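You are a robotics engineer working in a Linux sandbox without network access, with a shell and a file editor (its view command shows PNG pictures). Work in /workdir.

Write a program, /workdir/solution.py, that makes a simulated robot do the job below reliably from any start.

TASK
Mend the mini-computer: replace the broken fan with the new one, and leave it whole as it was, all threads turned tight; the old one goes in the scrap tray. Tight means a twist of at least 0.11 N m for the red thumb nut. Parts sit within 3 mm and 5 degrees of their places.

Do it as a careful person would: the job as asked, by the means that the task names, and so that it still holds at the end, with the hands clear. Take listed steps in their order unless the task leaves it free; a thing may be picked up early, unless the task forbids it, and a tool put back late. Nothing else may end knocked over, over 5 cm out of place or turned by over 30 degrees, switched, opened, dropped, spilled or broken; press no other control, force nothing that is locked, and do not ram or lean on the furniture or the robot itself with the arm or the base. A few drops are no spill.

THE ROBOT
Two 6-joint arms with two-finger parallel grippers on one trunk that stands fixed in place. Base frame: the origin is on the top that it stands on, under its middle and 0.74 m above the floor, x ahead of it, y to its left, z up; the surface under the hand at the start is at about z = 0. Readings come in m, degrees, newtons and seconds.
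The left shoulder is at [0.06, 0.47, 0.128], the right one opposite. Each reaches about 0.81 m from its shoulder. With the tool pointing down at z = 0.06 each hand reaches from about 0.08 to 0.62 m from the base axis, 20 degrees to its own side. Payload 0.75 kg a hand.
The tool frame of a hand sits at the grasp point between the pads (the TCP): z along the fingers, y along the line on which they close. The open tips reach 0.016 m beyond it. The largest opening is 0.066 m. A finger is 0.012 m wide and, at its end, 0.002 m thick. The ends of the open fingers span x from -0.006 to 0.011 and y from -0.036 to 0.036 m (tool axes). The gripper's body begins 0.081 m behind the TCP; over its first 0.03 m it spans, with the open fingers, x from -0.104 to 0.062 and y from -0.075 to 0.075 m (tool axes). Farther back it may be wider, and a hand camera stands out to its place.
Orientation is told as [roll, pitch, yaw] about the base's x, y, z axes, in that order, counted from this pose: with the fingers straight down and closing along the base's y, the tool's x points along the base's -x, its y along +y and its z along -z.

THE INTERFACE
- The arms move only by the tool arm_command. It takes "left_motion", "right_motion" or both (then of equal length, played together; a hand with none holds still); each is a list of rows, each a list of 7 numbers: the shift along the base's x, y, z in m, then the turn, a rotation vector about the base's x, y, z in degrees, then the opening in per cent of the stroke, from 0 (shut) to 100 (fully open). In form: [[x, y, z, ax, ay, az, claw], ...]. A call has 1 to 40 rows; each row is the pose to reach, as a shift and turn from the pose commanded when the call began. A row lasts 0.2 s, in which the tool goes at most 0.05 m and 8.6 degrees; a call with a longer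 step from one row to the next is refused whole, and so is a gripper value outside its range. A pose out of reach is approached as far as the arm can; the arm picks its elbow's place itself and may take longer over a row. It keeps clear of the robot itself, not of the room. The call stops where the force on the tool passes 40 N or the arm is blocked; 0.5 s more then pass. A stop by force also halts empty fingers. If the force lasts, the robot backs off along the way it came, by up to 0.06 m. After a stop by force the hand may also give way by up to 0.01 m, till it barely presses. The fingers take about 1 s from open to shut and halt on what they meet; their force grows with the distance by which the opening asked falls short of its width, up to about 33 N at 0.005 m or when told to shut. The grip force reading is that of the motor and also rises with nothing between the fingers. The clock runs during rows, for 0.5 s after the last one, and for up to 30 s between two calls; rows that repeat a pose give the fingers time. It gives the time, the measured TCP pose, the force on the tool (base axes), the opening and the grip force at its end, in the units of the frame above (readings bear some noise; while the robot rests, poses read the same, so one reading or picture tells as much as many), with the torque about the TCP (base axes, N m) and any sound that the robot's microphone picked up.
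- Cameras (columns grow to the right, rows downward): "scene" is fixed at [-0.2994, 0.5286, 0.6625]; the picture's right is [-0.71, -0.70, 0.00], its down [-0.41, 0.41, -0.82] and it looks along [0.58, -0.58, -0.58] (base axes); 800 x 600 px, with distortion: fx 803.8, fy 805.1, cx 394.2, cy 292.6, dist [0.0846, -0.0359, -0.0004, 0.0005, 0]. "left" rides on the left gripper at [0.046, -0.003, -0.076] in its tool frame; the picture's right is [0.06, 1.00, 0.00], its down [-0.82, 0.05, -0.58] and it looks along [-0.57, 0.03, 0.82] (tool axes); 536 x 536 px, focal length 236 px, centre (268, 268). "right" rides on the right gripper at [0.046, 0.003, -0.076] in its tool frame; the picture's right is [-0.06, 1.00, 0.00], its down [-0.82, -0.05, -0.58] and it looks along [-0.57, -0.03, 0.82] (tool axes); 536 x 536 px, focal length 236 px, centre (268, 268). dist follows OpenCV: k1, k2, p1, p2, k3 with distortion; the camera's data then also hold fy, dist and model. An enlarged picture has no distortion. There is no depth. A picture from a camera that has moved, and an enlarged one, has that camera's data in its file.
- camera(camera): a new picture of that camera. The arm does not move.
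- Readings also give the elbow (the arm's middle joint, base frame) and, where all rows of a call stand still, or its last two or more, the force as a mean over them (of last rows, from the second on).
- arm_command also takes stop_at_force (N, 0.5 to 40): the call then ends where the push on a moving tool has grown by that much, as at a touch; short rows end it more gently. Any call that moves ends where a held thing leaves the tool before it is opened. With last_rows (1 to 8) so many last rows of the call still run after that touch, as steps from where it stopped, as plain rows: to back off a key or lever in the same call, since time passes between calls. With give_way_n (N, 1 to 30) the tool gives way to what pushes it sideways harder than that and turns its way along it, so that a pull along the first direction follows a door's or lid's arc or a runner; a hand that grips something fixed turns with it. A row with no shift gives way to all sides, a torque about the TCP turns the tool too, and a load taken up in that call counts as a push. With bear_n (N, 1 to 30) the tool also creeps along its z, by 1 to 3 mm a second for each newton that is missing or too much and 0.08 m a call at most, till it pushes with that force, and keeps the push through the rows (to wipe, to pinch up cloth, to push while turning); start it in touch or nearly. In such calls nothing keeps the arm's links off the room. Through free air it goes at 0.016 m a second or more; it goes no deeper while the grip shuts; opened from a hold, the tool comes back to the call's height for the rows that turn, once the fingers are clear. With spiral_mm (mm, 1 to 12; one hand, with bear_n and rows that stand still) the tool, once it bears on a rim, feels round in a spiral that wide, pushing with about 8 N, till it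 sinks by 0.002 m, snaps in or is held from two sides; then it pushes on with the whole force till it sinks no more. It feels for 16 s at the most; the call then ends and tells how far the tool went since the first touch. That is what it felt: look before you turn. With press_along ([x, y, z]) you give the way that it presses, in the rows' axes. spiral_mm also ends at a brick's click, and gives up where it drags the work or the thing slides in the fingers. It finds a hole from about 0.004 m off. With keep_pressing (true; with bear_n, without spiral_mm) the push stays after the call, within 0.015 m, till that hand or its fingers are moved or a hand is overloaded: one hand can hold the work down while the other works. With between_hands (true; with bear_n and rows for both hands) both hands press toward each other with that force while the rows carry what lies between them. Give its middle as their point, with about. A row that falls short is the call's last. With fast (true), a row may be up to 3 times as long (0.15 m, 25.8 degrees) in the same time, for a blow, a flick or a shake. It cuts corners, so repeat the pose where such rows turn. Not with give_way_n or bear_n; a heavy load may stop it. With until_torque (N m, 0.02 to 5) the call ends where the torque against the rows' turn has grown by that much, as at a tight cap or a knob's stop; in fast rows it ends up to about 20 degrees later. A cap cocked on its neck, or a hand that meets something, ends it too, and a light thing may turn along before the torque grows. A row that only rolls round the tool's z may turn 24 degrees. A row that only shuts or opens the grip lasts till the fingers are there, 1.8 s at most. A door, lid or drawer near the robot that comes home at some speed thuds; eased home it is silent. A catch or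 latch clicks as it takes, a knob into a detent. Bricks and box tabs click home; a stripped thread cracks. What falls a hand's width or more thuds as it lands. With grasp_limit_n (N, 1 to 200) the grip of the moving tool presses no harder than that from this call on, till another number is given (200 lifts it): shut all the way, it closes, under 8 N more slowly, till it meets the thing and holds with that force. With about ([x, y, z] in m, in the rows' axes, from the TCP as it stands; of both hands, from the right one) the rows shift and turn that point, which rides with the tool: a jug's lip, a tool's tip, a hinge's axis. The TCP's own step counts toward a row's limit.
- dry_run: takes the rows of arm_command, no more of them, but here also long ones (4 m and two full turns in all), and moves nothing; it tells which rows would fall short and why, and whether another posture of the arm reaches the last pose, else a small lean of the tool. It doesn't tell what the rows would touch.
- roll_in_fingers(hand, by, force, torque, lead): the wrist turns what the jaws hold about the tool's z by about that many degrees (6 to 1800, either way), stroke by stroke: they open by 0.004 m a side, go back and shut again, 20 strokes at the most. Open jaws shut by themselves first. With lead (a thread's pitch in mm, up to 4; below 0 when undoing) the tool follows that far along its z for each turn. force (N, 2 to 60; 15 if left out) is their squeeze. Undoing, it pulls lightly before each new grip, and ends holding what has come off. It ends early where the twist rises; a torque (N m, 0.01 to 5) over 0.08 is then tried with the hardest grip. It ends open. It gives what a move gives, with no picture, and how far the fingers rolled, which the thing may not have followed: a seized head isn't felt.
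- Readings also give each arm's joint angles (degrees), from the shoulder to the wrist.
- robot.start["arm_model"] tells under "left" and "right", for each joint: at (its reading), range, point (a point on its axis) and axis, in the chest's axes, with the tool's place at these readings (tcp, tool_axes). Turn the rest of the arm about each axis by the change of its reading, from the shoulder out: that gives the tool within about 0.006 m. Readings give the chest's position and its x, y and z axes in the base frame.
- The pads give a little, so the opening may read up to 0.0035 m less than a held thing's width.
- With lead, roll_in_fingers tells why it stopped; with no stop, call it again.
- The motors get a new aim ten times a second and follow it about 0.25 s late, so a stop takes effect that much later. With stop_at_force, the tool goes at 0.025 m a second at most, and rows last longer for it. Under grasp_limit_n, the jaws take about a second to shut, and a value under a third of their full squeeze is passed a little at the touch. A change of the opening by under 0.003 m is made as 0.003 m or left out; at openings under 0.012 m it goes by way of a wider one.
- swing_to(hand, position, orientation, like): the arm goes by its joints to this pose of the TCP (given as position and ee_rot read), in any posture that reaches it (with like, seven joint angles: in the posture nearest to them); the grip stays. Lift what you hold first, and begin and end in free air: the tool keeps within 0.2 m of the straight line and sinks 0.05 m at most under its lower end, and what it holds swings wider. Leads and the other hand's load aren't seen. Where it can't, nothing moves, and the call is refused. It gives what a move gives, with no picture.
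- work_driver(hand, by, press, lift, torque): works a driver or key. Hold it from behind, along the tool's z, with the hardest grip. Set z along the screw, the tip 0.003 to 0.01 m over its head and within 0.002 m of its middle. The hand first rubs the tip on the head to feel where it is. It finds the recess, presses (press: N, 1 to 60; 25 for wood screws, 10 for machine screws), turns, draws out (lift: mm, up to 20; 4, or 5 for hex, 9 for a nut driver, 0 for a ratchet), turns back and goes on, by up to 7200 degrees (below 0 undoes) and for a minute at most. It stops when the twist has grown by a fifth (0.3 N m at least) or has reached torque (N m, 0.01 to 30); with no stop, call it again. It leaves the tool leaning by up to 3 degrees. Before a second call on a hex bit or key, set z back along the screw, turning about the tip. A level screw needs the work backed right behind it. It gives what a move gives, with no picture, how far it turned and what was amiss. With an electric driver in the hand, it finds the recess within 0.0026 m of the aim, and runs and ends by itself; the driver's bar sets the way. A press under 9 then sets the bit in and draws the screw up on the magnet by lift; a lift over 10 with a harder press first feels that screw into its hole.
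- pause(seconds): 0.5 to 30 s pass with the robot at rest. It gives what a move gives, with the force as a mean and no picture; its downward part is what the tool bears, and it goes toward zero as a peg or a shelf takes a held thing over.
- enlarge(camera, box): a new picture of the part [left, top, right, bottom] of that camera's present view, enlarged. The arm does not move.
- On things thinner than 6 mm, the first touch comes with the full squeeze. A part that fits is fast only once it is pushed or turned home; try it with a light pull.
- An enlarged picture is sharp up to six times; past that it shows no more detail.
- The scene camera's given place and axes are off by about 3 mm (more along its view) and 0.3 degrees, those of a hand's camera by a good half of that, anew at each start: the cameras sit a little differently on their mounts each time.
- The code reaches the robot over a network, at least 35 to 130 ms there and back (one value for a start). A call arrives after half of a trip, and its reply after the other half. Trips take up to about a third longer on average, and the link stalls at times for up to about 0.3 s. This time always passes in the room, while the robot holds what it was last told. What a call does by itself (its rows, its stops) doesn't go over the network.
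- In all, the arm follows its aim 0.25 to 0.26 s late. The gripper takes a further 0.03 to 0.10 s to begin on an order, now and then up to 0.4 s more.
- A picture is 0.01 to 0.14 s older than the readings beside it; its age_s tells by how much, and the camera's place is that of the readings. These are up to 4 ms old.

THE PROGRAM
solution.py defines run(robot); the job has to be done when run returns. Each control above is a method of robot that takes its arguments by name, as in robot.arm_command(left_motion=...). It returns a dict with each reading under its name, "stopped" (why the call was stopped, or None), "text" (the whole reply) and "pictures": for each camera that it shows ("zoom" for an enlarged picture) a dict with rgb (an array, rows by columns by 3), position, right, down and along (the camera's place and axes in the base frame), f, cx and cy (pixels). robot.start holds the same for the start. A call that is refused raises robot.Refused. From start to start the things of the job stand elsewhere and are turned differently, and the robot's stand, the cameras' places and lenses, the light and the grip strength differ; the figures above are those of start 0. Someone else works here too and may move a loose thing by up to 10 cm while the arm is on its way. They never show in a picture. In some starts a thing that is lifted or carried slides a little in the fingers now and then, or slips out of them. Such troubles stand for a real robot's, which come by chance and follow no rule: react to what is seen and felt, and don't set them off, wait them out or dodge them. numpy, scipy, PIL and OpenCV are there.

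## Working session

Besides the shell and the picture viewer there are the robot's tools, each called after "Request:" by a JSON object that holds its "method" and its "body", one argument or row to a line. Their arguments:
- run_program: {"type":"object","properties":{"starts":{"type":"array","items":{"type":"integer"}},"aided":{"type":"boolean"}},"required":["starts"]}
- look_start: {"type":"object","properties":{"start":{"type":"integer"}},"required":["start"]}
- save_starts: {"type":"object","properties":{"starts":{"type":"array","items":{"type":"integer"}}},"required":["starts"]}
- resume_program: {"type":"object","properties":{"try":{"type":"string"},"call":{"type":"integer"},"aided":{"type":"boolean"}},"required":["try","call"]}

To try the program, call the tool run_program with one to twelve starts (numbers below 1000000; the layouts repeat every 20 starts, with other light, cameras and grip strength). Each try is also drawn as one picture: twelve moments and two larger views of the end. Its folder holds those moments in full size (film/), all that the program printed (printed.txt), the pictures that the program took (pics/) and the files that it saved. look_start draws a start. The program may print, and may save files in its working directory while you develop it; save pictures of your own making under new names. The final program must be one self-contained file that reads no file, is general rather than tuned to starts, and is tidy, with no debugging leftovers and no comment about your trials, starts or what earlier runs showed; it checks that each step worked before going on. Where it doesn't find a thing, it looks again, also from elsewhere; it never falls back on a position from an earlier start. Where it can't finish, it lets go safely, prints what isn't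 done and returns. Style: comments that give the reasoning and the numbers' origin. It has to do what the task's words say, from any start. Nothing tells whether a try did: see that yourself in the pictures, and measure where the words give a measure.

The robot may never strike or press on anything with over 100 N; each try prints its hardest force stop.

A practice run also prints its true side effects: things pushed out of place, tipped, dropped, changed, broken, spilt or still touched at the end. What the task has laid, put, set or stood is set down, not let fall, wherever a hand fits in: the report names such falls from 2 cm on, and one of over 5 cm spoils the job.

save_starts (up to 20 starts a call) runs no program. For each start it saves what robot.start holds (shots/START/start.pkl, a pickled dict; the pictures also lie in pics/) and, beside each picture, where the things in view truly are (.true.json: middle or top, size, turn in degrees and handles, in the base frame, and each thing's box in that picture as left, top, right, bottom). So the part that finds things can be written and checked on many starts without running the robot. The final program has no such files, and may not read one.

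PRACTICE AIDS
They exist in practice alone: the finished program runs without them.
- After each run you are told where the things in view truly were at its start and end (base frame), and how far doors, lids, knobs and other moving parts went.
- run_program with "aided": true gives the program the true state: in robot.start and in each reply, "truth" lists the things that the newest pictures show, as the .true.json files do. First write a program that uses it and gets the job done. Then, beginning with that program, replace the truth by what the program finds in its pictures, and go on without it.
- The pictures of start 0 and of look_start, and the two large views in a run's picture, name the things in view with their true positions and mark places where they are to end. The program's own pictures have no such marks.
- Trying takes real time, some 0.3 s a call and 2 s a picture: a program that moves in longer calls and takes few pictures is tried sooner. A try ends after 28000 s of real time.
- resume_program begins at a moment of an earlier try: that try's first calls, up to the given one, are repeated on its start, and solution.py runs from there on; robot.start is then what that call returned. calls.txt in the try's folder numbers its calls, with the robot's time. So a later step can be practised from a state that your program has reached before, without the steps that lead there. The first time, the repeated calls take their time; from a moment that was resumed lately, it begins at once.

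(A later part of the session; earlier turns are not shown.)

Request:
{"method": "run_program", "body": {
  "starts": [5,0,7,3],
  "aided": true
}}

```text
start 5: the program ran to its end; ended at 976 s after 916 calls; force stops 0; side effects: none; picture: runs/020_start5/film.png
truly, at the start (base frame, m): mini-computer middle [0.245, 0.173, 0.027], turned -89.0 degrees; air duct middle [0.245, 0.173, 0.041], turned -89.0 degrees; computer lid middle [0.245, 0.173, 0.051], turned -89.0 degrees; new fan middle [0.38, 0.227, 0.006], turned -65.0 degrees; red thumb nut middle [0.186, 0.23, 0.052], turned -89.0 degrees; red thumb nut middle [0.304, 0.116, 0.052], turned -89.0 degrees; broken fan middle [0.245, 0.173, 0.03], turned -89.0 degrees; scrap tray top [0.187, -0.014, 0.004], turned 42.0 degrees; server frame middle [0.33, -0.405, 0.068], turned -90.0 degrees; vented panel middle [0.399, -0.615, 0.064], turned -90.0 degrees; front panel middle [0.362, -0.615, 0.064], turned -90.0 degrees; panel holder middle [0.418, -0.615, 0.014], turned -90.0 degrees; server leaflet middle [0.594, -0.345, 0.133], turned -90.0 degrees; hard drive middle [0.305, -0.266, 0.058], turned -90.0 degrees; dust screen middle [0.405, -0.247, 0.056], turned -90.0 degrees; hard drive middle [0.305, -0.222, 0.058], turned -90.0 degrees
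truly, at the end (base frame, m): mini-computer middle [0.246, 0.178, 0.027], turned -90.0 degrees; air duct middle [0.246, 0.178, 0.041], turned -90.0 degrees; computer lid middle [0.246, 0.178, 0.051], turned -90.0 degrees; new fan middle [0.246, 0.178, 0.03], turned 0.0 degrees; red thumb nut middle [0.188, 0.236, 0.052], turned 58.0 degrees; red thumb nut middle [0.304, 0.12, 0.052], turned 99.0 degrees; broken fan middle [0.189, -0.015, 0.01], turned -139.0 degrees; scrap tray top [0.187, -0.014, 0.004], turned 42.0 degrees; server frame middle [0.33, -0.405, 0.068], turned -90.0 degrees; hard drive middle [0.305, -0.266, 0.058], turned -90.0 degrees; drive comb middle [0.2, -0.375, 0.008], turned -90.0 degrees; front panel middle [0.362, -0.615, 0.064], turned -90.0 degrees; hard drive middle [0.305, -0.222, 0.058], turned -90.0 degrees; dust screen middle [0.405, -0.247, 0.056], turned -90.0 degrees; vented panel middle [0.399, -0.615, 0.064], turned -90.0 degrees; hard drive middle [0.305, -0.178, 0.058], turned -90.0 degrees
new fan [ 0.12 -0.27 -0.57  0.55 -0.21  0.06]
air duct [ 0.22 -0.38 -0.43  0.86  0.33 -0.1 ]
lid [ 0.34 -0.41 -0.33  0.02 -0.37 -0.1 ]
down 5.0 -160 False [0.1, -0.03, -0.02]
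down 4.8 -159 False [-0.09, -0.02, 0.03]
down 4.2 -159 False [-0.18, -0.08, 0.06]
down 4.2 -159 False [0.06, 0.03, 0.0]
down 3.7 -159 False [0.07, 0.03, 0.0]
down 3.4 -159 False [-0.01, 0.07, 0.02]
down 2.9 -159 False [0.15, 0.01, -0.01]
down 2.7 -160 False [0.11, 0.01, -0.02]
down 2.0 -160 False [0.1, 0.06, -0.01]
down 1.7 -159 False [0.05, -0.05, -0.05]
down 1.3 -160 False [0.07, 0.06, 0.06]
down 1.2 -159 False [-0.06, -0.06, 0.0]
down 0.8 -159 False [0.09, -0.02, -0.02]
down 0.5 -158 False [0.03, 0.07, 0.11]
down 0.3 -53 True [-0.09, -0.08, -0.23]
down 5.3 -159 False [0.0, -0.06, 0.03]
down 5.2 -159 False [0.16, 0.08, 0.03]
down 4.7 -160 False [-0.02, -0.02, 0.02]
down 4.6 -160 False [-0.05, 0.01, 0.03]
down 4.2 -159 False [0.14, 0.1, 0.01]
down 3.9 -159 False [0.13, 0.06, 0.0]
down 3.5 -160 False [0.19, 0.06, -0.04]
down 3.0 -160 False [0.07, 0.02, -0.03]
down 2.6 -160 False [0.2, 0.04, -0.02]
down 2.4 -160 False [-0.05, -0.14, -0.02]
down 2.0 -160 False [0.08, 0.11, -0.01]
down 1.7 -160 False [-0.01, -0.05, -0.01]
down 1.4 -160 False [0.12, 0.0, 0.03]
down 1.0 -159 False [0.01, -0.09, 0.11]
down 0.8 -29 True [-0.1, 0.0, -0.1]
The fan is replaced.
real 1137 s, fits 80 s

start 0: the program ran to its end; ended at 470 s after 349 calls; force stops 0; side effects: none; picture: runs/020_start0/film.png
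truly, at the start (base frame, m): mini-computer middle [0.187, 0.07, 0.027], turned -62.0 degrees; air duct middle [0.187, 0.07, 0.041], turned -62.0 degrees; computer lid middle [0.187, 0.07, 0.051], turned -62.0 degrees; new fan middle [0.384, 0.017, 0.006], turned 65.0 degrees; red thumb nut middle [0.109, 0.094, 0.052], turned -62.0 degrees; red thumb nut middle [0.265, 0.045, 0.052], turned -62.0 degrees; broken fan middle [0.187, 0.07, 0.03], turned -62.0 degrees; scrap tray top [0.27, -0.114, 0.004], turned 88.0 degrees; hard drive middle [0.355, -0.234, 0.058], turned -90.0 degrees; scrap tray middle [0.27, -0.114, 0.013], turned 88.0 degrees; hard drive middle [0.355, -0.278, 0.058], turned -90.0 degrees; server fan middle [0.455, -0.253, 0.048], turned -90.0 degrees; hard drive middle [0.355, -0.322, 0.058], turned -90.0 degrees; controller card middle [0.261, -0.3, 0.037], turned -90.0 degrees; repair leaflet middle [0.59, 0.056, 0.133], turned -92.0 degrees; drive holder middle [0.367, -0.3, 0.012], turned -90.0 degrees
truly, at the end (base frame, m): mini-computer middle [0.186, 0.073, 0.027], turned -61.0 degrees; air duct middle [0.186, 0.073, 0.04], turned -61.0 degrees; computer lid middle [0.23, 0.115, 0.052], turned -62.0 degrees; new fan middle [0.384, 0.017, 0.006], turned 65.0 degrees; red thumb nut middle [0.032, 0.146, 0.007], turned -143.0 degrees; red thumb nut middle [0.341, 0.125, 0.007], turned -120.0 degrees; broken fan middle [0.186, 0.073, 0.03], turned -61.0 degrees; scrap tray top [0.27, -0.114, 0.004], turned 88.0 degrees; hard drive middle [0.355, -0.366, 0.058], turned -90.0 degrees; hard drive middle [0.355, -0.322, 0.058], turned -90.0 degrees; controller card middle [0.261, -0.3, 0.037], turned -90.0 degrees; hard drive middle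 [0.355, -0.278, 0.058], turned -90.0 degrees; drive comb middle [0.25, -0.475, 0.008], turned -90.0 degrees; server frame middle [0.38, -0.505, 0.068], turned -90.0 degrees; dust screen middle [0.455, -0.347, 0.056], turned -90.0 degrees; hard drive middle [0.355, -0.234, 0.058], turned -90.0 degrees
While taking off the lid: the lid slipped out of the fingers.
While taking off the lid: the lid is nowhere to be seen.
Not done: taking off the lid, taking out the air duct, scrapping the broken fan, pressing in the new fan, putting back the air duct, putting on the lid, screwing on the first nut, screwing on the second nut, putting the case back.
real 596 s, fits 82 s

start 7: the program ran to its end; ended at 998 s after 854 calls; force stops 0; side effects: none; picture: runs/020_start7/film.png
truly, at the start (base frame, m): mini-computer middle [0.392, 0.151, 0.027], turned -82.0 degrees; air duct middle [0.392, 0.151, 0.041], turned -82.0 degrees; computer lid middle [0.392, 0.151, 0.051], turned -82.0 degrees; new fan middle [0.22, 0.07, 0.006], turned -144.0 degrees; red thumb nut middle [0.327, 0.2, 0.052], turned -82.0 degrees; red thumb nut middle [0.458, 0.102, 0.052], turned -82.0 degrees; broken fan middle [0.392, 0.151, 0.03], turned -82.0 degrees; scrap tray top [0.286, -0.106, 0.004], turned 31.0 degrees; scrap tray middle [0.286, -0.106, 0.013], turned 31.0 degrees; hard drive middle [0.355, -0.234, 0.058], turned -90.0 degrees; hard drive middle [0.355, -0.278, 0.058], turned -90.0 degrees; server fan middle [0.455, -0.253, 0.048], turned -90.0 degrees; hard drive middle [0.355, -0.322, 0.058], turned -90.0 degrees; controller card middle [0.261, -0.3, 0.037], turned -90.0 degrees; drive holder middle [0.367, -0.3, 0.012], turned -90.0 degrees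; repair leaflet middle [0.65, 0.019, 0.133], turned -90.0 degrees
truly, at the end (base frame, m): mini-computer middle [0.384, 0.155, 0.027], turned -81.0 degrees; air duct middle [0.385, 0.154, 0.041], turned -81.0 degrees; computer lid middle [0.385, 0.154, 0.051], turned -81.0 degrees; new fan middle [0.384, 0.155, 0.03], turned -171.0 degrees; red thumb nut middle [0.318, 0.203, 0.052], turned 58.0 degrees; red thumb nut middle [0.45, 0.106, 0.052], turned 179.0 degrees; broken fan middle [0.286, -0.104, 0.01], turned -149.0 degrees; scrap tray top [0.286, -0.105, 0.004], turned 31.0 degrees; hard drive middle [0.355, -0.366, 0.058], turned -90.0 degrees; hard drive middle [0.355, -0.322, 0.058], turned -90.0 degrees; controller card middle [0.261, -0.3, 0.037], turned -90.0 degrees; hard drive middle [0.355, -0.278, 0.058], turned -90.0 degrees; drive comb middle [0.25, -0.475, 0.008], turned -90.0 degrees; server frame middle [0.38, -0.505, 0.068], turned -90.0 degrees; dust screen middle [0.455, -0.347, 0.056], turned -90.0 degrees; hard drive middle [0.355, -0.234, 0.058], turned -90.0 degrees
new fan [ 0.03 -0.06  0.25  0.43 -0.82 -0.28]
air duct [ 0.76 -0.54 -0.52  0.43 -0.11 -0.21]
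lid [ 0.47 -0.79 -0.49 -0.05 -0.17  0.07]
down 5.1 -160 False [-0.15, -0.09, 0.01]
down 4.6 -159 False [-0.01, 0.01, -0.01]
down 4.1 -160 False [0.05, 0.18, 0.0]
down 4.0 -159 False [0.12, 0.15, 0.01]
down 3.7 -159 False [0.0, 0.1, 0.03]
down 3.0 -160 False [-0.19, -0.14, 0.03]
down 2.7 -159 False [0.06, 0.16, 0.02]
down 2.5 -160 False [0.02, 0.2, 0.02]
down 2.2 -160 False [0.1, 0.03, -0.02]
down 1.7 -160 False [-0.04, -0.19, 0.0]
down 1.5 -159 False [-0.13, -0.11, -0.03]
down 1.1 -160 False [0.06, 0.0, -0.02]
down 0.8 -159 False [0.02, 0.05, 0.02]
down 0.4 -159 False [-0.21, -0.11, 0.07]
down 0.2 -8 True [0.11, 0.15, -0.09]
down 5.1 -160 False [-0.15, -0.05, 0.02]
down 4.5 -160 False [0.04, 0.12, 0.03]
down 4.6 -159 False [0.04, 0.04, -0.02]
down 3.9 -160 False [0.01, 0.08, 0.04]
down 3.5 -160 False [0.01, 0.05, 0.04]
down 3.4 -160 False [-0.2, -0.12, 0.01]
down 2.8 -160 False [-0.1, -0.05, 0.01]
down 2.4 -159 False [-0.06, 0.04, 0.06]
down 2.2 -159 False [-0.12, -0.12, 0.06]
down 1.8 -160 False [-0.14, -0.08, 0.03]
down 1.3 -159 False [-0.11, -0.07, 0.02]
down 0.9 -159 False [-0.15, -0.14, 0.01]
down 0.8 -160 False [0.1, 0.13, 0.0]
down 0.1 -159 False [0.0, 0.12, 0.12]
down 0.1 -161 True [-0.15, -0.1, 0.01]
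The fan is replaced.
real 1120 s, fits 78 s

start 3: the program ran to its end; ended at 1077 s after 890 calls; force stops 0; side effects: none; picture: runs/020_start3/film.png
truly, at the start (base frame, m): mini-computer middle [0.41, 0.174, 0.027], turned -42.0 degrees; air duct middle [0.41, 0.174, 0.041], turned -42.0 degrees; computer lid middle [0.41, 0.174, 0.051], turned -42.0 degrees; new fan middle [0.249, 0.113, 0.006], turned 17.0 degrees; red thumb nut middle [0.328, 0.169, 0.052], turned -42.0 degrees; red thumb nut middle [0.492, 0.179, 0.052], turned -42.0 degrees; broken fan middle [0.41, 0.174, 0.03], turned -42.0 degrees; scrap tray top [0.339, -0.113, 0.004], turned 31.0 degrees; scrap tray middle [0.339, -0.113, 0.013], turned 31.0 degrees; hard drive middle [0.355, -0.234, 0.058], turned -90.0 degrees; hard drive middle [0.355, -0.278, 0.058], turned -90.0 degrees; server fan middle [0.455, -0.253, 0.048], turned -90.0 degrees; hard drive middle [0.355, -0.322, 0.058], turned -90.0 degrees; controller card middle [0.261, -0.3, 0.037], turned -90.0 degrees; repair leaflet middle [0.633, 0.028, 0.133], turned -90.0 degrees; drive holder middle [0.368, -0.3, 0.012], turned -90.0 degrees
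truly, at the end (base frame, m): mini-computer middle [0.403, 0.177, 0.027], turned -35.0 degrees; air duct middle [0.403, 0.177, 0.041], turned -35.0 degrees; computer lid middle [0.403, 0.176, 0.051], turned -35.0 degrees; new fan middle [0.403, 0.177, 0.03], turned 55.0 degrees; red thumb nut middle [0.322, 0.162, 0.052], turned -161.0 degrees; red thumb nut middle [0.484, 0.191, 0.052], turned -4.0 degrees; broken fan middle [0.338, -0.11, 0.01], turned 122.0 degrees; scrap tray top [0.34, -0.112, 0.004], turned 31.0 degrees; hard drive middle [0.355, -0.366, 0.058], turned -90.0 degrees; hard drive middle [0.355, -0.322, 0.058], turned -90.0 degrees; controller card middle [0.261, -0.3, 0.037], turned -90.0 degrees; drive comb middle [0.25, -0.475, 0.008], turned -90.0 degrees; hard drive middle [0.355, -0.278, 0.058], turned -90.0 degrees; server frame middle [0.38, -0.505, 0.068], turned -90.0 degrees; dust screen middle [0.455, -0.347, 0.056], turned -90.0 degrees; hard drive middle [0.355, -0.234, 0.058], turned -90.0 degrees
While scrapping the broken fan: something lies where the broken fan was to go.
new fan [ 0.37 -0.04 -0.09  0.53  0.32 -0.06]
air duct [-0.06 -0.68 -0.54  0.36  0.08 -0.18]
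lid [ 0.08 -0.8  -0.51  0.05  0.3  -0.08]
down 5.6 -159 False [0.1, 0.01, 0.06]
down 4.7 -159 False [-0.08, 0.01, 0.04]
down 4.8 -159 False [0.09, 0.12, 0.02]
down 3.9 -159 False [-0.09, -0.1, 0.01]
down 3.6 -160 False [-0.06, -0.19, 0.0]
down 3.6 -159 False [-0.05, -0.12, 0.01]
down 3.4 -160 False [-0.04, -0.16, 0.0]
down 2.7 -160 False [0.01, -0.18, 0.04]
down 2.4 -159 False [-0.09, -0.13, 0.02]
down 2.1 -159 False [-0.12, -0.12, 0.03]
down 1.5 -160 False [0.11, 0.06, 0.04]
down 1.5 -160 False [0.03, 0.04, 0.01]
down 0.9 -159 False [-0.05, -0.09, 0.06]
down 0.5 -159 False [-0.15, -0.1, 0.1]
down 0.3 -160 True [-0.13, -0.13, 0.02]
down 5.2 -159 False [-0.18, -0.06, 0.01]
down 5.0 -159 False [-0.09, -0.04, 0.0]
down 4.2 -160 False [0.04, 0.02, 0.05]
down 4.0 -160 False [0.2, 0.0, -0.02]
down 3.7 -159 False [0.01, -0.02, 0.02]
down 3.4 -159 False [0.13, 0.14, 0.01]
down 3.1 -159 False [0.08, 0.09, 0.02]
down 2.7 -159 False [0.1, 0.11, 0.06]
down 2.2 -159 False [-0.11, -0.2, -0.01]
down 1.9 -159 False [0.06, 0.11, -0.01]
down 1.6 -159 False [0.02, 0.09, 0.01]
down 1.3 -159 False [0.07, 0.05, 0.0]
down 0.8 -160 False [0.16, 0.01, -0.07]
down 0.6 -159 False [-0.09, -0.03, 0.13]
down 0.6 -159 True [-0.1, -0.07, 0.0]
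The fan is replaced.
real 1217 s, fits 83 s
```

```bash
cd /workdir && ls && wc -l src/* && cat src/10_geo* src/20_vision*
```

```text
dev
pics
runs
shots
solution.py
src
start0
w
   84 src/10_geo.py
  245 src/20_vision.py
   89 src/25_shapes.py
   45 src/30_kin.py
  137 src/40_arm.py
  157 src/45_eye.py
  265 src/50_bench.py
  213 src/60_handling.py
  199 src/70_job.py
 1434 total
import copy

import cv2
import numpy as np
from numpy.linalg import inv, norm
from scipy.spatial.transform import Rotation

MM = 0.001
UP = np.array([0.0, 0.0, 1.0])


# ---------------------------------------------------------------- poses (4 x 4; m and degrees)

def pose(position=(0, 0, 0), turn=(0, 0, 0)):
    """The pose with this position and this rotation vector."""
    T = np.eye(4)
    T[:3, :3] = Rotation.from_rotvec(np.array(turn, float), degrees=True).as_matrix()
    T[:3, 3] = position
    return T


def from_axes(axes, position):
    """The pose nearest to three rounded axes."""
    u, _, v = np.linalg.svd(np.array(axes, float).T)
    T = pose(position)
    T[:3, :3] = u @ v
    return T


def flat(x, y, z, yaw):
    return pose((x, y, z), (0, 0, yaw))


def spun(yaw):
    return flat(0, 0, 0, yaw)


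def raised(T, dz):
    return pose((0, 0, dz)) @ T


def apply(T, points):
    return np.asarray(points) @ T[:3, :3].T + T[:3, 3]


def turn_of(R):
    return Rotation.from_matrix(R[:3, :3]).as_rotvec(degrees=True)


def gap(A, B):
    """The shift and the turn, in base axes, that take pose A to pose B."""
    return np.r_[B[:3, 3] - A[:3, 3], turn_of(B[:3, :3] @ A[:3, :3].T)]


def moved(T, step):
    """The inverse of gap: T after that shift, and that turn about its own origin."""
    out = pose(T[:3, 3] + step[:3], step[3:])
    out[:3, :3] = out[:3, :3] @ T[:3, :3]
    return out


def yaw_of(T):
    return np.degrees(np.arctan2(T[1, 0] - T[0, 1], T[0, 0] + T[1, 1]))


def tilt_of(T):
    return np.degrees(np.arccos(np.clip(T[2, 2], -1, 1)))


def levelled(T, z):
    return flat(T[0, 3], T[1, 3], z, yaw_of(T))


def wrap(angle, period=360.0):
    return (angle + period / 2) % period - period / 2


def apart(A, B):
    return norm(A[:2, 3] - B[:2, 3])


# The tool's axes with the fingers straight down and no yaw.
FINGERS_DOWN = np.diag([-1.0, 1.0, -1.0, 1.0])


# ---------------------------------------------------------------- fitting shapes to pictures

# How red, green and blue change on crossing an edge outward. Changes are taken as shares of the
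# local value, which makes them independent of the light and of the camera's colour cast.
LIGHTER = np.array([1, 1, 1]) / 3
REDDER = np.array([1.0, -0.5, -0.5])
BLUER = np.array([-1.0, 0.0, 1.0])
WARMER = np.array([1.0, 0.0, 0.0])
ANY = np.zeros(3)


class Edges:
    """Points along the edges of a shape, in its own frame.

    out points across the edge, tone says how the colour changes that way, and drop is the height
    of the wall under the edge: where that wall faces the camera, its foot is the outline."""

    def __init__(self, point, out, tone, drop=0.0, along=None):
        self.point, self.out = np.array(point, float), np.array(out, float)
        self.tone = np.broadcast_to(tone, self.point.shape)
        self.drop = np.broadcast_to(drop, len(self.point))
        self.along = np.cross(UP, self.out) if along is None else np.array(along, float)

    def __add__(self, other):
        return Edges(*(np.concatenate([getattr(self, k), getattr(other, k)])
                       for k in ("point", "out", "tone", "drop", "along")))

    def every(self, n):
        return Edges(self.point[::n], self.out[::n], self.tone[::n], self.drop[::n], self.along[::n])

    def seen_from(self, eye):
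        facing = ((eye - self.point) * self.out).sum(1) > 0
        return self.point - (facing * self.drop)[:, None] * UP


def rectangle(half, z, tone, drop=0.0, corner=1.5, n=30):
    """The four sides of a rectangle (mm), without its corners."""
    point, out = [], []
    for o in np.array([[1, 0, 0], [0, 1, 0], [-1, 0, 0], [0, -1, 0]]):
        reach, length = np.broadcast_to(half, 2)[::1 if o[0] else -1]
        s = np.linspace(-1, 1, n)[:, None] * (length - corner)
        point += list(o * reach + s * np.cross(UP, o) + z * UP)
        out += [o] * n
    return Edges(np.array(point) * MM, out, tone, drop * MM)


def circle(radius, z, tone, drop=0.0, at=(0, 0), n=48):
    a = (np.arange(n) + 0.5) * 2 * np.pi / n
    out = np.c_[np.cos(a), np.sin(a), 0 * a]
    return Edges((out * radius + [*at, z]) * MM, out, tone, drop * MM)


class View:
    """A picture with its camera's pose; hidden marks the pixels that the robot itself covers."""

    def __init__(self, picture, camera_pose=None):
        self.data = picture
        self.pose = self.told_pose(picture) if camera_pose is None else camera_pose
        self.smooth = cv2.GaussianBlur(picture["rgb"].astype(np.float32) + 12, (0, 0), 0.7)
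        self.size = np.array(self.smooth.shape[1::-1])
        self.hidden = np.zeros(self.smooth.shape[:2], np.uint8)
        self.focal = np.array([picture["f"], picture.get("fy", picture["f"])])
        self.centre = np.array([picture["cx"], picture["cy"]]) - 0.5
        self.blurred = {}

    @staticmethod
    def told_pose(picture):
        return from_axes([picture[k] for k in ("right", "down", "along")], picture["position"])

    def project(self, points):
        p = (points - self.pose[:3, 3]) @ self.pose[:3, :3]
        x = p[..., :2] / np.maximum(p[..., 2:], 0.004)
        if self.data.get("dist") is not None:
            k1, k2 = self.data["dist"][:2]
            r2 = np.minimum((x ** 2).sum(-1, keepdims=True), 1.0)
            x = x * (1 + k1 * r2 + k2 * r2 ** 2)
        return x * self.focal + self.centre

    def pixel_size(self, point):
        return norm(point - self.pose[:3, 3]) / self.focal[0]

    def hide(self, points, margin=2):
        """Mark the convex body with these corners as covering what lies behind it."""
        hull = cv2.convexHull(np.round(self.project(points)).astype(np.int32))
        cv2.fillConvexPoly(self.hidden, hull, 1)
        cv2.polylines(self.hidden, [hull], True, 1, 2 * margin + 1)

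    def filled(self, gap_width, point):
        """This view with all dark stripes closed that are narrower than gap_width (m) at point."""
        if not gap_width:
            return self
        view, size = copy.copy(self), 2 * int(gap_width / self.pixel_size(point) / 2) + 3
        view.smooth = cv2.morphologyEx(self.smooth, cv2.MORPH_CLOSE,
                                       cv2.getStructuringElement(cv2.MORPH_ELLIPSE, (size, size)))
        view.blurred = {}
        return view

    def index(self, uv):
        """The flat index of the nearest pixels, and whether these show the room."""
        ij = np.round(uv).astype(int)
        inside = ((ij >= 2) & (ij < self.size - 2)).all(-1)
        k = np.where(inside, ij[..., 1] * self.size[0] + ij[..., 0], 0)
        return k, inside & (self.hidden.ravel()[k] == 0)

    def slopes(self, blur):
        """The colour steps to the right and downward, spread over about blur pixels. Gentle
        slopes, such as the rim of a shadow, are left out."""
        sigma = 1.4 ** round(np.log(np.clip(blur, 0.7, 25)) / np.log(1.4))
        if sigma not in self.blurred:
            du, dv = (cv2.Sobel(np.log(self.smooth), -1, *d) / 8 for d in ((1, 0), (0, 1)))
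            steep = (du ** 2 + dv ** 2).mean(-1, keepdims=True)
            keep = steep / (steep + 0.015 ** 2) * (self.hidden[..., None] == 0)
            self.blurred[sigma] = [cv2.GaussianBlur(d * keep, (0, 0), sigma).reshape(-1, 3)
                                   * 2.5 * np.hypot(sigma, 1) for d in (du, dv)]
        return self.blurred[sigma]

    def crossing(self, edges, T):
        """Where the edge points of a shape at T lie, with their directions across and along."""
        points = edges.seen_from(apply(inv(T), self.pose[:3, 3]))
        uv = self.project(apply(T, points))
        along = self.project(apply(T, points + 1e-4 * edges.along)) - uv
        along /= norm(along, axis=1, keepdims=True) + 1e-12
        across = along[:, ::-1] * [1, -1]
        outward = self.project(apply(T, points + 1e-4 * edges.out)) - uv
        return points, uv, across * np.sign((outward * across).sum(1))[:, None], along


def strength(change, tone):
    """How strongly these colour changes go the expected way."""
    return np.where(tone.any(-1), (change * tone).sum(-1), norm(change, axis=-1) / np.sqrt(3))


def search(view, edges, poses, shifts, blur):
    """Scores (0 to 1) of a shape at each of the poses, shifted by each of the shifts.

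    blur (m) is how far off an edge may be and still count. What is hidden scores a little, so
    that a part half behind a finger is still found, but one wholly hidden is not."""
    middle = pose(shifts.mean(0))
    du, dv = view.slopes(blur / view.pixel_size((middle @ poses[0])[:3, 3]))
    scores = []
    for T in poses:
        points, _, across, _ = view.crossing(edges, middle @ T)
        k, seen = view.index(view.project(apply(T, points) + shifts[:, None]))
        s = strength(du[k] * across[:, :1] + dv[k] * across[:, 1:], edges.tone)
        scores.append(np.where(seen, np.maximum(s / (abs(s) + 0.15), -0.3), 0.12).mean(1))
    return np.array(scores)


class Fit:
    """A shape's pose, the share of its visible edge points that lie on edges in the picture,
    the share that is visible, and the pose's covariance (shift and turn in base axes)."""

    def __init__(self, T, match, shown, spread):
        self.pose, self.match, self.shown, self.spread = T, match, shown, spread

    def worth(self):
        return self.match * min(self.shown, 0.6)


def refine(view, edges, T, reach, doubt, start=None):
    """Pull a shape at about T onto the edges in the picture.

    reach (m) is how far to look for them at first; doubt holds the six standard deviations of T
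    (m, degrees), which keep what the picture can't tell where it was."""
    prior, start = np.diag(1 / np.square(doubt)), T if start is None else start
    unit = np.array([1e-5] * 3 + [1e-2] * 3)
    span = float(np.clip(reach / view.pixel_size(T[:3, 3]), 3, 40))
    for span in [span * 0.55 ** i for i in range(8) if span * 0.55 ** i > 2.6] + [2.5, 2.0]:
        points, uv, across, along = view.crossing(edges, T)
        steps = np.arange(-np.ceil(span) - 1.5, np.ceil(span) + 1.6, 0.5)
        line = uv[:, None] + steps[:, None] * across[:, None]
        profile = np.mean([cv2.remap(view.smooth, (line + k * along[:, None]).astype(np.float32), None,
                                     cv2.INTER_LINEAR, borderMode=cv2.BORDER_REPLICATE)
                           for k in (-1.5, 0, 1.5)], axis=0)
        change = (profile[:, 4:] - profile[:, :-4]) / profile.mean(1, keepdims=True)
        s = strength(change, edges.tone[:, None])
        steps = steps[2:-2]
        peak = (s[:, 1:-1] >= s[:, :-2]) & (s[:, 1:-1] >= s[:, 2:]) & (s[:, 1:-1] > 0.04)
        rank = peak * np.sqrt(abs(s[:, 1:-1])) * np.exp(-0.5 * (steps[1:-1] / span) ** 2)
        row, i = np.arange(len(uv)), rank.argmax(1) + 1
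        a, b, c = s[row, i - 1], s[row, i], s[row, i + 1]
        offset = steps[i] + 0.25 * (a - c) / np.minimum(a - 2 * b + c, -1e-6) * peak.any(1)
        found = uv + offset[:, None] * across
        seen = view.index(uv)[1]
        good = seen & view.index(found)[1] & peak.any(1)

        def miss(T):
            return ((view.project(apply(T, points)) - found) * across).sum(1)

        for k in range(5):
            r = miss(T)
            J = np.array([miss(moved(T, d)) - r for d in np.diag(unit)]).T / unit
            scale = max(0.6, span * 0.6 ** (k + 1))
            w = good / (1 + (r / scale) ** 2) ** 2 / scale ** 2
            information = J.T @ (J * w[:, None]) + prior
            T = moved(T, -np.linalg.solve(information, J.T @ (w * r) + prior @ gap(start, T)))
    on_edge = good & (abs(miss(T)) < max(0.8, 0.25 * MM / view.pixel_size(T[:3, 3])))
    refine.last = on_edge, seen
    return Fit(T, on_edge.sum() / max(seen.sum(), 1), seen.mean(), inv(information))


def locate(view, shape, guess, doubt):
    """The best fit of a shape within three times doubt (as in refine) of the guess."""
    radius, swing = 3 * max(doubt[:2]), min(3 * doubt[5], shape.period / 2)
    step = np.clip(radius / 40, shape.grain, 1.7 * shape.grain)
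    turn = np.degrees(step / shape.radius)
    yaws = np.linspace(-swing, swing, 2 * int(swing / turn + 0.5) + 1)
    poses = [guess @ spun(a) for a in yaws]
    # Perspective changes a shape's look from place to place, so a wide search goes tile by tile.
    cells = int(radius / step + 0.5)
    grid = np.mgrid[-cells:cells + 1, -cells:cells + 1, 0:1].reshape(3, -1).T
    grid = grid[norm(grid, axis=1) <= cells + 0.5]
    grid = grid[view.index(view.project(guess[:3, 3] + grid * step))[1] | (cells < 20)]
    tiles = np.round(grid / 21)
    coarse, found = view.filled(shape.stripes, guess[:3, 3]), []
    for tile in np.unique(tiles, axis=0):
        shifts = grid[(tiles == tile).all(1)] * step
        scores = search(coarse, shape.outline.every(2), poses, shifts, 0.7 * step)
        for _ in range(2):
            i, j = np.unravel_index(scores.argmax(), scores.shape)
            found.append((scores[i, j], pose(shifts[j]) @ poses[i]))
            scores[np.ix_(abs(yaws - yaws[i]) < 30, norm(shifts - shifts[j], axis=1) < 2.5 * step)] = -1
    found.sort(key=lambda f: -f[0])
    fits = [refine(view, shape.edges, guess, 0.6 * MM, doubt)] if radius < 0.03 else []
    for score, T in found[:6]:
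        for reach in (1.5 * step + doubt[2], 0.7 * step) * int(score > 0.7 * found[0][0]):
            rough = refine(coarse, shape.outline, T, reach, doubt)
            fits.append(refine(view, shape.edges, rough.pose, 0.6 * MM, doubt, T))
    best = max(fits or [Fit(guess, 0.0, 0.0, np.eye(6))], key=Fit.worth)
    # A fit may have caught only some of its edges. Its neighbours are tried: nearer or farther,
    # aside, tilted and turned.
    sight = best.pose[:3, 3] - view.pose[:3, 3]
    hops = np.diag(np.minimum(1.5 * np.array(doubt), [1.5 * MM, 1.5 * MM, 3 * MM, 3, 3, 4]))
    hops[2, :2] = sight[:2] / sight[2] * hops[2, 2]
    for _ in range(3):
        if best.match > 0.9 or best.match < 0.15:
            break
        start = moved(best.pose, np.r_[0, 0, gap(best.pose, guess)[2:5], 0])
        hop = max((refine(view, shape.edges, moved(best.pose, h), 1.5 * MM, doubt, start)
                   for h in (*hops, *-hops)), key=Fit.worth)
        if hop.worth() < 1.03 * best.worth():
            break
        best = hop
    return best
```

```bash
cd /workdir && cat src/25_shapes* src/30_kin* src/40_arm*
```

```text
# ---------------------------------------------------------------- the shapes (mm)

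def finger_edges(width):
    """The outline of both fingers as their own camera sees them, in tool axes."""
    near_tip, far_tip = np.array([8.55, -0.09, 16.2]), np.array([-1.5, 0.07, 15.5])
    back, front = np.array([12.55, -12.6, -6.75]), np.array([-17.1, -4.33, -26.75])
    point, out, along = [], [], []
    for side in np.array([[1, 1, 1], [1, -1, 1]]):
        for a, b, o, t in ((near_tip, back, (1, 0, 1), np.linspace(0.06, 0.8, 20)),
                           (near_tip, far_tip, (0, 1, 0.3), np.linspace(0.2, 0.8, 8)),
                           (far_tip, front, (0, 1, 0), np.linspace(0.05, 0.95, 30))):
            point += list(((a + t[:, None] * (b - a)) * MM - [0, width / 2, 0]) * side)
            out += [o * side] * len(t)
            along += [(b - a) * side / norm(b - a)] * len(t)
    return Edges(point, out, LIGHTER, along=along)


def finger_bodies(width):
    """Corner points of two convex bodies that cover the fingers in their own camera's picture."""
    corners = np.array([[8.6, 0, 16.2], [-1.5, 0, 15.5], [14, -12.6, -6.8], [14, -80, -6.8],
                        [-25, -6.5, -48], [-25, -80, -48]]) * MM - [0, width / 2, 0]
    return [corners, corners * [1, -1, 1]]


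class Shape:
    """What a thing looks like. Its origin is the middle of its underside.

    outline is searched for and detail only helps the last fit; period (degrees) is the turn after
    which it looks the same, half and height (mm) give a box round it, and sure is the match from
    which a fit needs no second thought. A patch of stripes is searched for by its outline, with
    the gaps closed, or the fit would lock on to the wrong stripe."""

    def __init__(self, outline, detail, period, half, height, sure, striped=None):
        self.outline = outline + striped if striped else outline
        self.edges = outline + detail if detail else outline
        self.period, self.sure, self.stripes = period, sure, 4.5 * MM if striped else 0
        self.top = max(height * MM, self.edges.point[:, 2].max())
        corners = np.array([[1, 1], [1, -1], [-1, -1], [-1, 1]]) * half
        if not period:
            corners = circle(half, 0, ANY, n=12).point[:, :2] / MM
        self.radius = norm(corners[0]) * MM
        self.body = np.array([[*c, z] for c in corners for z in (0, height)]) * MM
        self.grain = np.clip(self.radius / 14, 2 * MM, 4 * MM)


def grille():
    """The lid's eleven bright bars, 1.8 mm wide and 4.5 mm apart, in a ring of 25 mm radius."""
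    point, out = [], []
    for x in np.arange(-5, 6) * 4.5:
        half = np.sqrt(25 ** 2 - x ** 2)
        for side in (-1, 1):
            point += [(x + side * 0.9, y * half, 16.8) for y in (-0.6, 0.6)]
            point += [(x, side * half, 17)]
            out += [(side, 0, 0)] * 2 + [(x / 25, side * half / 25, 0)]
    return Edges(np.array(point) * MM, out, -LIGHTER)


def fan_shape(label_tone):
    """A fan is known by its hub's label and its four screw holes, whatever it lies on."""
    holes = [circle(1.65, 12, LIGHTER, at=(x, y), n=8) for x in (-20.3, 20.3) for y in (-20.3, 20.3)]
    return Shape(sum(holes, rectangle(25, 12, ANY, corner=5, n=8) + circle(8.2, 12, label_tone, n=32)),
                 circle(23.4, 12, ANY, n=32), 90, 25, 12, 0.55)


STUDS = [(58, 58), (-58, -58)]
# A nut rises by this much, in turns of 0.8 mm, before it is off its thread.
THREAD, PITCH = 5 * MM, 0.8 * MM
LID_EDGES = rectangle(70, 3, LIGHTER - BLUER / 2, drop=3)
LID_SHAPE = Shape(LID_EDGES, grille(), 180, 70, 3, 0.75, striped=circle(24.5, 17, -LIGHTER, n=64))
NUT_SHAPE = Shape(circle(8.7, 13.2, -REDDER, drop=13.2, n=32) + circle(2.8, 14, WARMER, n=16),
                  circle(8.2, 14, ANY, n=32), 0, 9, 14, 0.45)
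# From afar only the nuts tell which of the lid's diagonals is which.
SHUT_SHAPE = Shape(sum((circle(8.6, 16.2, -REDDER, drop=13.2, at=stud, n=24) for stud in STUDS),
                       LID_EDGES), None, 180, 70, 3, 0.75)
CASE_SHAPE = Shape(rectangle(67, 42, LIGHTER - BLUER / 4),
                   sum((circle(5.9, 42, -LIGHTER, at=stud, n=16) for stud in STUDS), rectangle(70, 42, ANY, n=16)),
                   180, 70, 53, 0.65)
DUCT_SHAPE = Shape(rectangle(27.5, 5.5, ANY, drop=5.5, n=16) + circle(21, 17, LIGHTER, n=32),
                   circle(23.7, 17, -LIGHTER, n=24), 90, 27.5, 17, 0.55)
NEW_FAN_SHAPE, OLD_FAN_SHAPE = fan_shape(BLUER), fan_shape(-LIGHTER)
# From afar the holes don't show, but the new fan's blue blades do.
FAN_EDGES = rectangle(25, 12, LIGHTER, drop=12, corner=5, n=16)
FAR_NEW_FAN_SHAPE = Shape(FAN_EDGES + circle(8.2, 12, BLUER, n=24), circle(23.4, 12, ANY, n=24), 90, 25, 12, 0.6)
FAR_OLD_FAN_SHAPE = Shape(FAN_EDGES + circle(8.2, 12, -LIGHTER, n=24), circle(23.4, 12, ANY, n=24), 90, 25, 12, 0.6)
TRAY_SHAPE = Shape(rectangle((54.5, 47), 26, -REDDER, drop=21.5, corner=12), None,
                   180, (55, 47.5), 26, 0.8)
STUD_SHAPE = Shape(circle(2.5, 7.2, -LIGHTER, drop=7.2, n=24), None, 0, 2.5, 8, 0.5)


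# ---------------------------------------------------------------- the arms' kinematics

class Chain:
    """An arm's six joints (the model's third is fixed); angles in degrees."""

    def __init__(self, model, chest):
        self.used = [i for i, (low, high) in enumerate(model["range"]) if high > low]
        self.at, self.range = (np.array(model[k], float)[self.used] for k in ("at", "range"))
        self.axis = np.array(model["axis"], float)[self.used]
        self.axis /= norm(self.axis, axis=1, keepdims=True)
        self.point = np.array(model["point"])[self.used] + chest
        self.tool = from_axes(model["tool_axes"], np.array(model["tcp"]) + chest)

    def frames(self, q):
        """The tool's pose, and each joint's axis and a point on it."""
        T, axes, points = np.eye(4), [], []
        turns = Rotation.from_rotvec(self.axis * (q - self.at)[:, None], degrees=True).as_matrix()
        for R, axis, point in zip(turns, self.axis, self.point):
            axes.append(T[:3, :3] @ axis)
            points.append(apply(T, point))
            step = np.eye(4)
            step[:3, :3], step[:3, 3] = R, point - R @ point
            T = T @ step
        return T @ self.tool, np.array(axes), np.array(points)

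    def forward(self, q):
        return self.frames(q)[0]

    def jacobian(self, q):
        """The tool's shift (m) and turn (degrees) for one degree of each joint."""
        T, axes, points = self.frames(q)
        return np.vstack([np.radians(np.cross(axes, T[:3, 3] - points)).T, axes.T])

    def inverse(self, T, q):
        """The angles nearest to q that give pose T, or None. The roll may lie outside its range."""
        for _ in range(60):
            step = gap(self.forward(q), T)
            if norm(step[:3]) < 1e-6 and norm(step[3:]) < 1e-3:
                return q
            step = np.linalg.lstsq(self.jacobian(q), step, rcond=1e-9)[0]
            q = q + step * min(1, 20 / abs(step).max())
            q = np.r_[np.clip(q[:5], *self.range[:5].T), wrap(q[5])]
        return None


# ---------------------------------------------------------------- moving an arm

class Mishap(Exception):
    """A step didn't work, but may be tried again."""


class Link:
    """The robot with its latest readings and the sounds so far."""

    def __init__(self, robot):
        self.robot, self.reading, self.heard = robot, dict(robot.start), ""

    def call(self, control, **arguments):
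        reply = getattr(self.robot, control)(**arguments)
        self.reading.update(reply)
        self.heard += str(reply.get("heard") or "")
        return reply


STROKE = 0.066
# How far each joint trails its aim through friction, in degrees; refined while the arm moves.
FRICTION = np.array([0.15, 0.8, 0.4, 0.17, 0.17, 0.15])
# Any move also ends about 0.5 mm and 0.15 degrees off by chance; this is as much for each joint.
SCATTER = np.array([0.1, 0.14, 0.2, 0.16, 0.2, 0.15])


class Mover:
    """Brings an arm's read pose to where it is wanted.

    A joint comes to rest short of its aim by its sag under gravity plus its friction against the
    way it came. Both are estimated after each free move, and the next aim leads by as much."""

    def __init__(self, link, side):
        self.link, self.side = link, side
        self.chain = Chain(link.reading["arm_model"][side], np.array(link.reading["chest position"]))
        self.lag = np.c_[np.zeros(6), FRICTION]
        self.lag_spread = np.array([np.diag([1.0, (0.3 * f) ** 2]) for f in FRICTION])
        self.command = pose(self.value("position")) @ FINGERS_DOWN
        self.command_known = False
        self.opening = STROKE

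    def value(self, name):
        return self.link.reading[f"{self.side}_{name}"]

    @property
    def read(self):
        T = pose(self.value("position"))
        T[:3, :3] = Rotation.from_euler("xyz", self.value("ee_rot"), degrees=True).as_matrix()
        return T @ FINGERS_DOWN

    @property
    def joints(self):
        told = np.array(self.value("joint angles"), float)[self.chain.used]
        exact = self.chain.inverse(self.read, told)
        return told if exact is None else exact

    def send(self, poses, **options):
        """Command these poses, one to a row, in as few calls as may be. Gives the last reply."""
        while True:
            # A rotation vector from the call's first pose is only unique below half a turn.
            rows = []
            for T in poses[:40]:
                step = gap(self.command, T)
                if norm(step[3:]) > 165:
                    break
                rows.append([*step.tolist(), float(100 * self.opening / STROKE)])
            reply = self.link.call("arm_command", **{f"{self.side}_motion": rows}, **options)
            if reply["stopped"]:
                self.command = self.chain.forward(self.joints + self.lag[:, 0])
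                self.command_known = False
                self.lag_spread[:, 0, 0] += 0.3
                return reply
            self.command, poses = poses[len(rows) - 1], poses[len(rows):]
            if not poses:
                return reply

    def drive(self, q, step=0.03, free=True, **options):
        """Move the joints evenly to q, with the tool going about step (m) in a row."""
        start = self.joints
        way = np.sign(q - start) * (abs(q - start) > 0.3 * SCATTER)
        lead = self.lag[:, 0] + way * self.lag[:, 1]
        length = norm(gap(self.chain.forward(start), self.chain.forward(q))[:3])
        poses = [self.command]
        for share in np.linspace(0, 1, 2 + int(max(length / step, abs(q - start).max() / 7)))[1:]:
            last = poses[-1]
            leg = gap(last, self.chain.forward(start + share * (q - start) + lead))
            rows = 1 + int(max(norm(leg[:3]) / 0.048, norm(leg[3:]) / 8.4))
            poses += [moved(last, leg * (k + 1) / rows) for k in range(rows)]
        reply = self.send(poses[1:], **options)
        if free and not reply["stopped"]:
            self.learn(start, way, q + lead)
        return reply

    def learn(self, start, way, aim):
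        """One Kalman step on each joint's sag and friction."""
        now = self.joints
        travel = abs(now - start)
        for j in range(6):
            came = way[j] or np.sign(now[j] - start[j]) * (travel[j] > 0.15)
            # The load on the joints changes with the whole posture.
            drift = min(1.0, 0.03 + 0.025 * travel[1:5].max() + 0.002 * travel[5]) * FRICTION[j]
            self.lag_spread[j] += np.diag([drift + 0.01, 0.2 * drift]) ** 2
            if came:
                h, P = np.array([1.0, came]), self.lag_spread[j]
                gain = P @ h / (h @ P @ h + SCATTER[j] ** 2)
                self.lag[j] += gain * (aim[j] - now[j] - h @ self.lag[j])
                self.lag_spread[j] = P - np.outer(gain, h @ P)
        self.lag[:, 1] = np.clip(self.lag[:, 1], 0.6 * FRICTION, 1.6 * FRICTION)

    def get_in_step(self):
        """After a stop the commanded pose is only roughly known; a swing on the spot sets it."""
        if not self.command_known:
            T = self.chain.forward(self.joints + self.lag[:, 0])
            angles = Rotation.from_matrix((T @ FINGERS_DOWN)[:3, :3]).as_euler("xyz", degrees=True)
            try:
                self.link.call("swing_to", hand=self.side, position=T[:3, 3].tolist(),
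                               orientation=angles.tolist(), like=list(self.value("joint angles")))
            except self.link.robot.Refused:
                return
            self.command, self.command_known = T, True
            self.lag_spread[:, 0, 0] += 0.3

    def relax(self):
        """Aim each joint at where it is, so that none is on the point of slipping."""
        return self.drive(self.joints, free=False)

    def roll(self, angle, pace=23.0, **options):
        """Turn the last joint alone, anticlockwise as seen from above."""
        rows = 1 + int(abs(angle) / pace)
        return self.send([self.command @ spun(-angle * (k + 1) / rows) for k in range(rows)], **options)

    def set_fingers(self, opening, **options):
        self.opening = min(opening, STROKE)
        self.send([self.command], **options)
        return self.value("grip_width")
```

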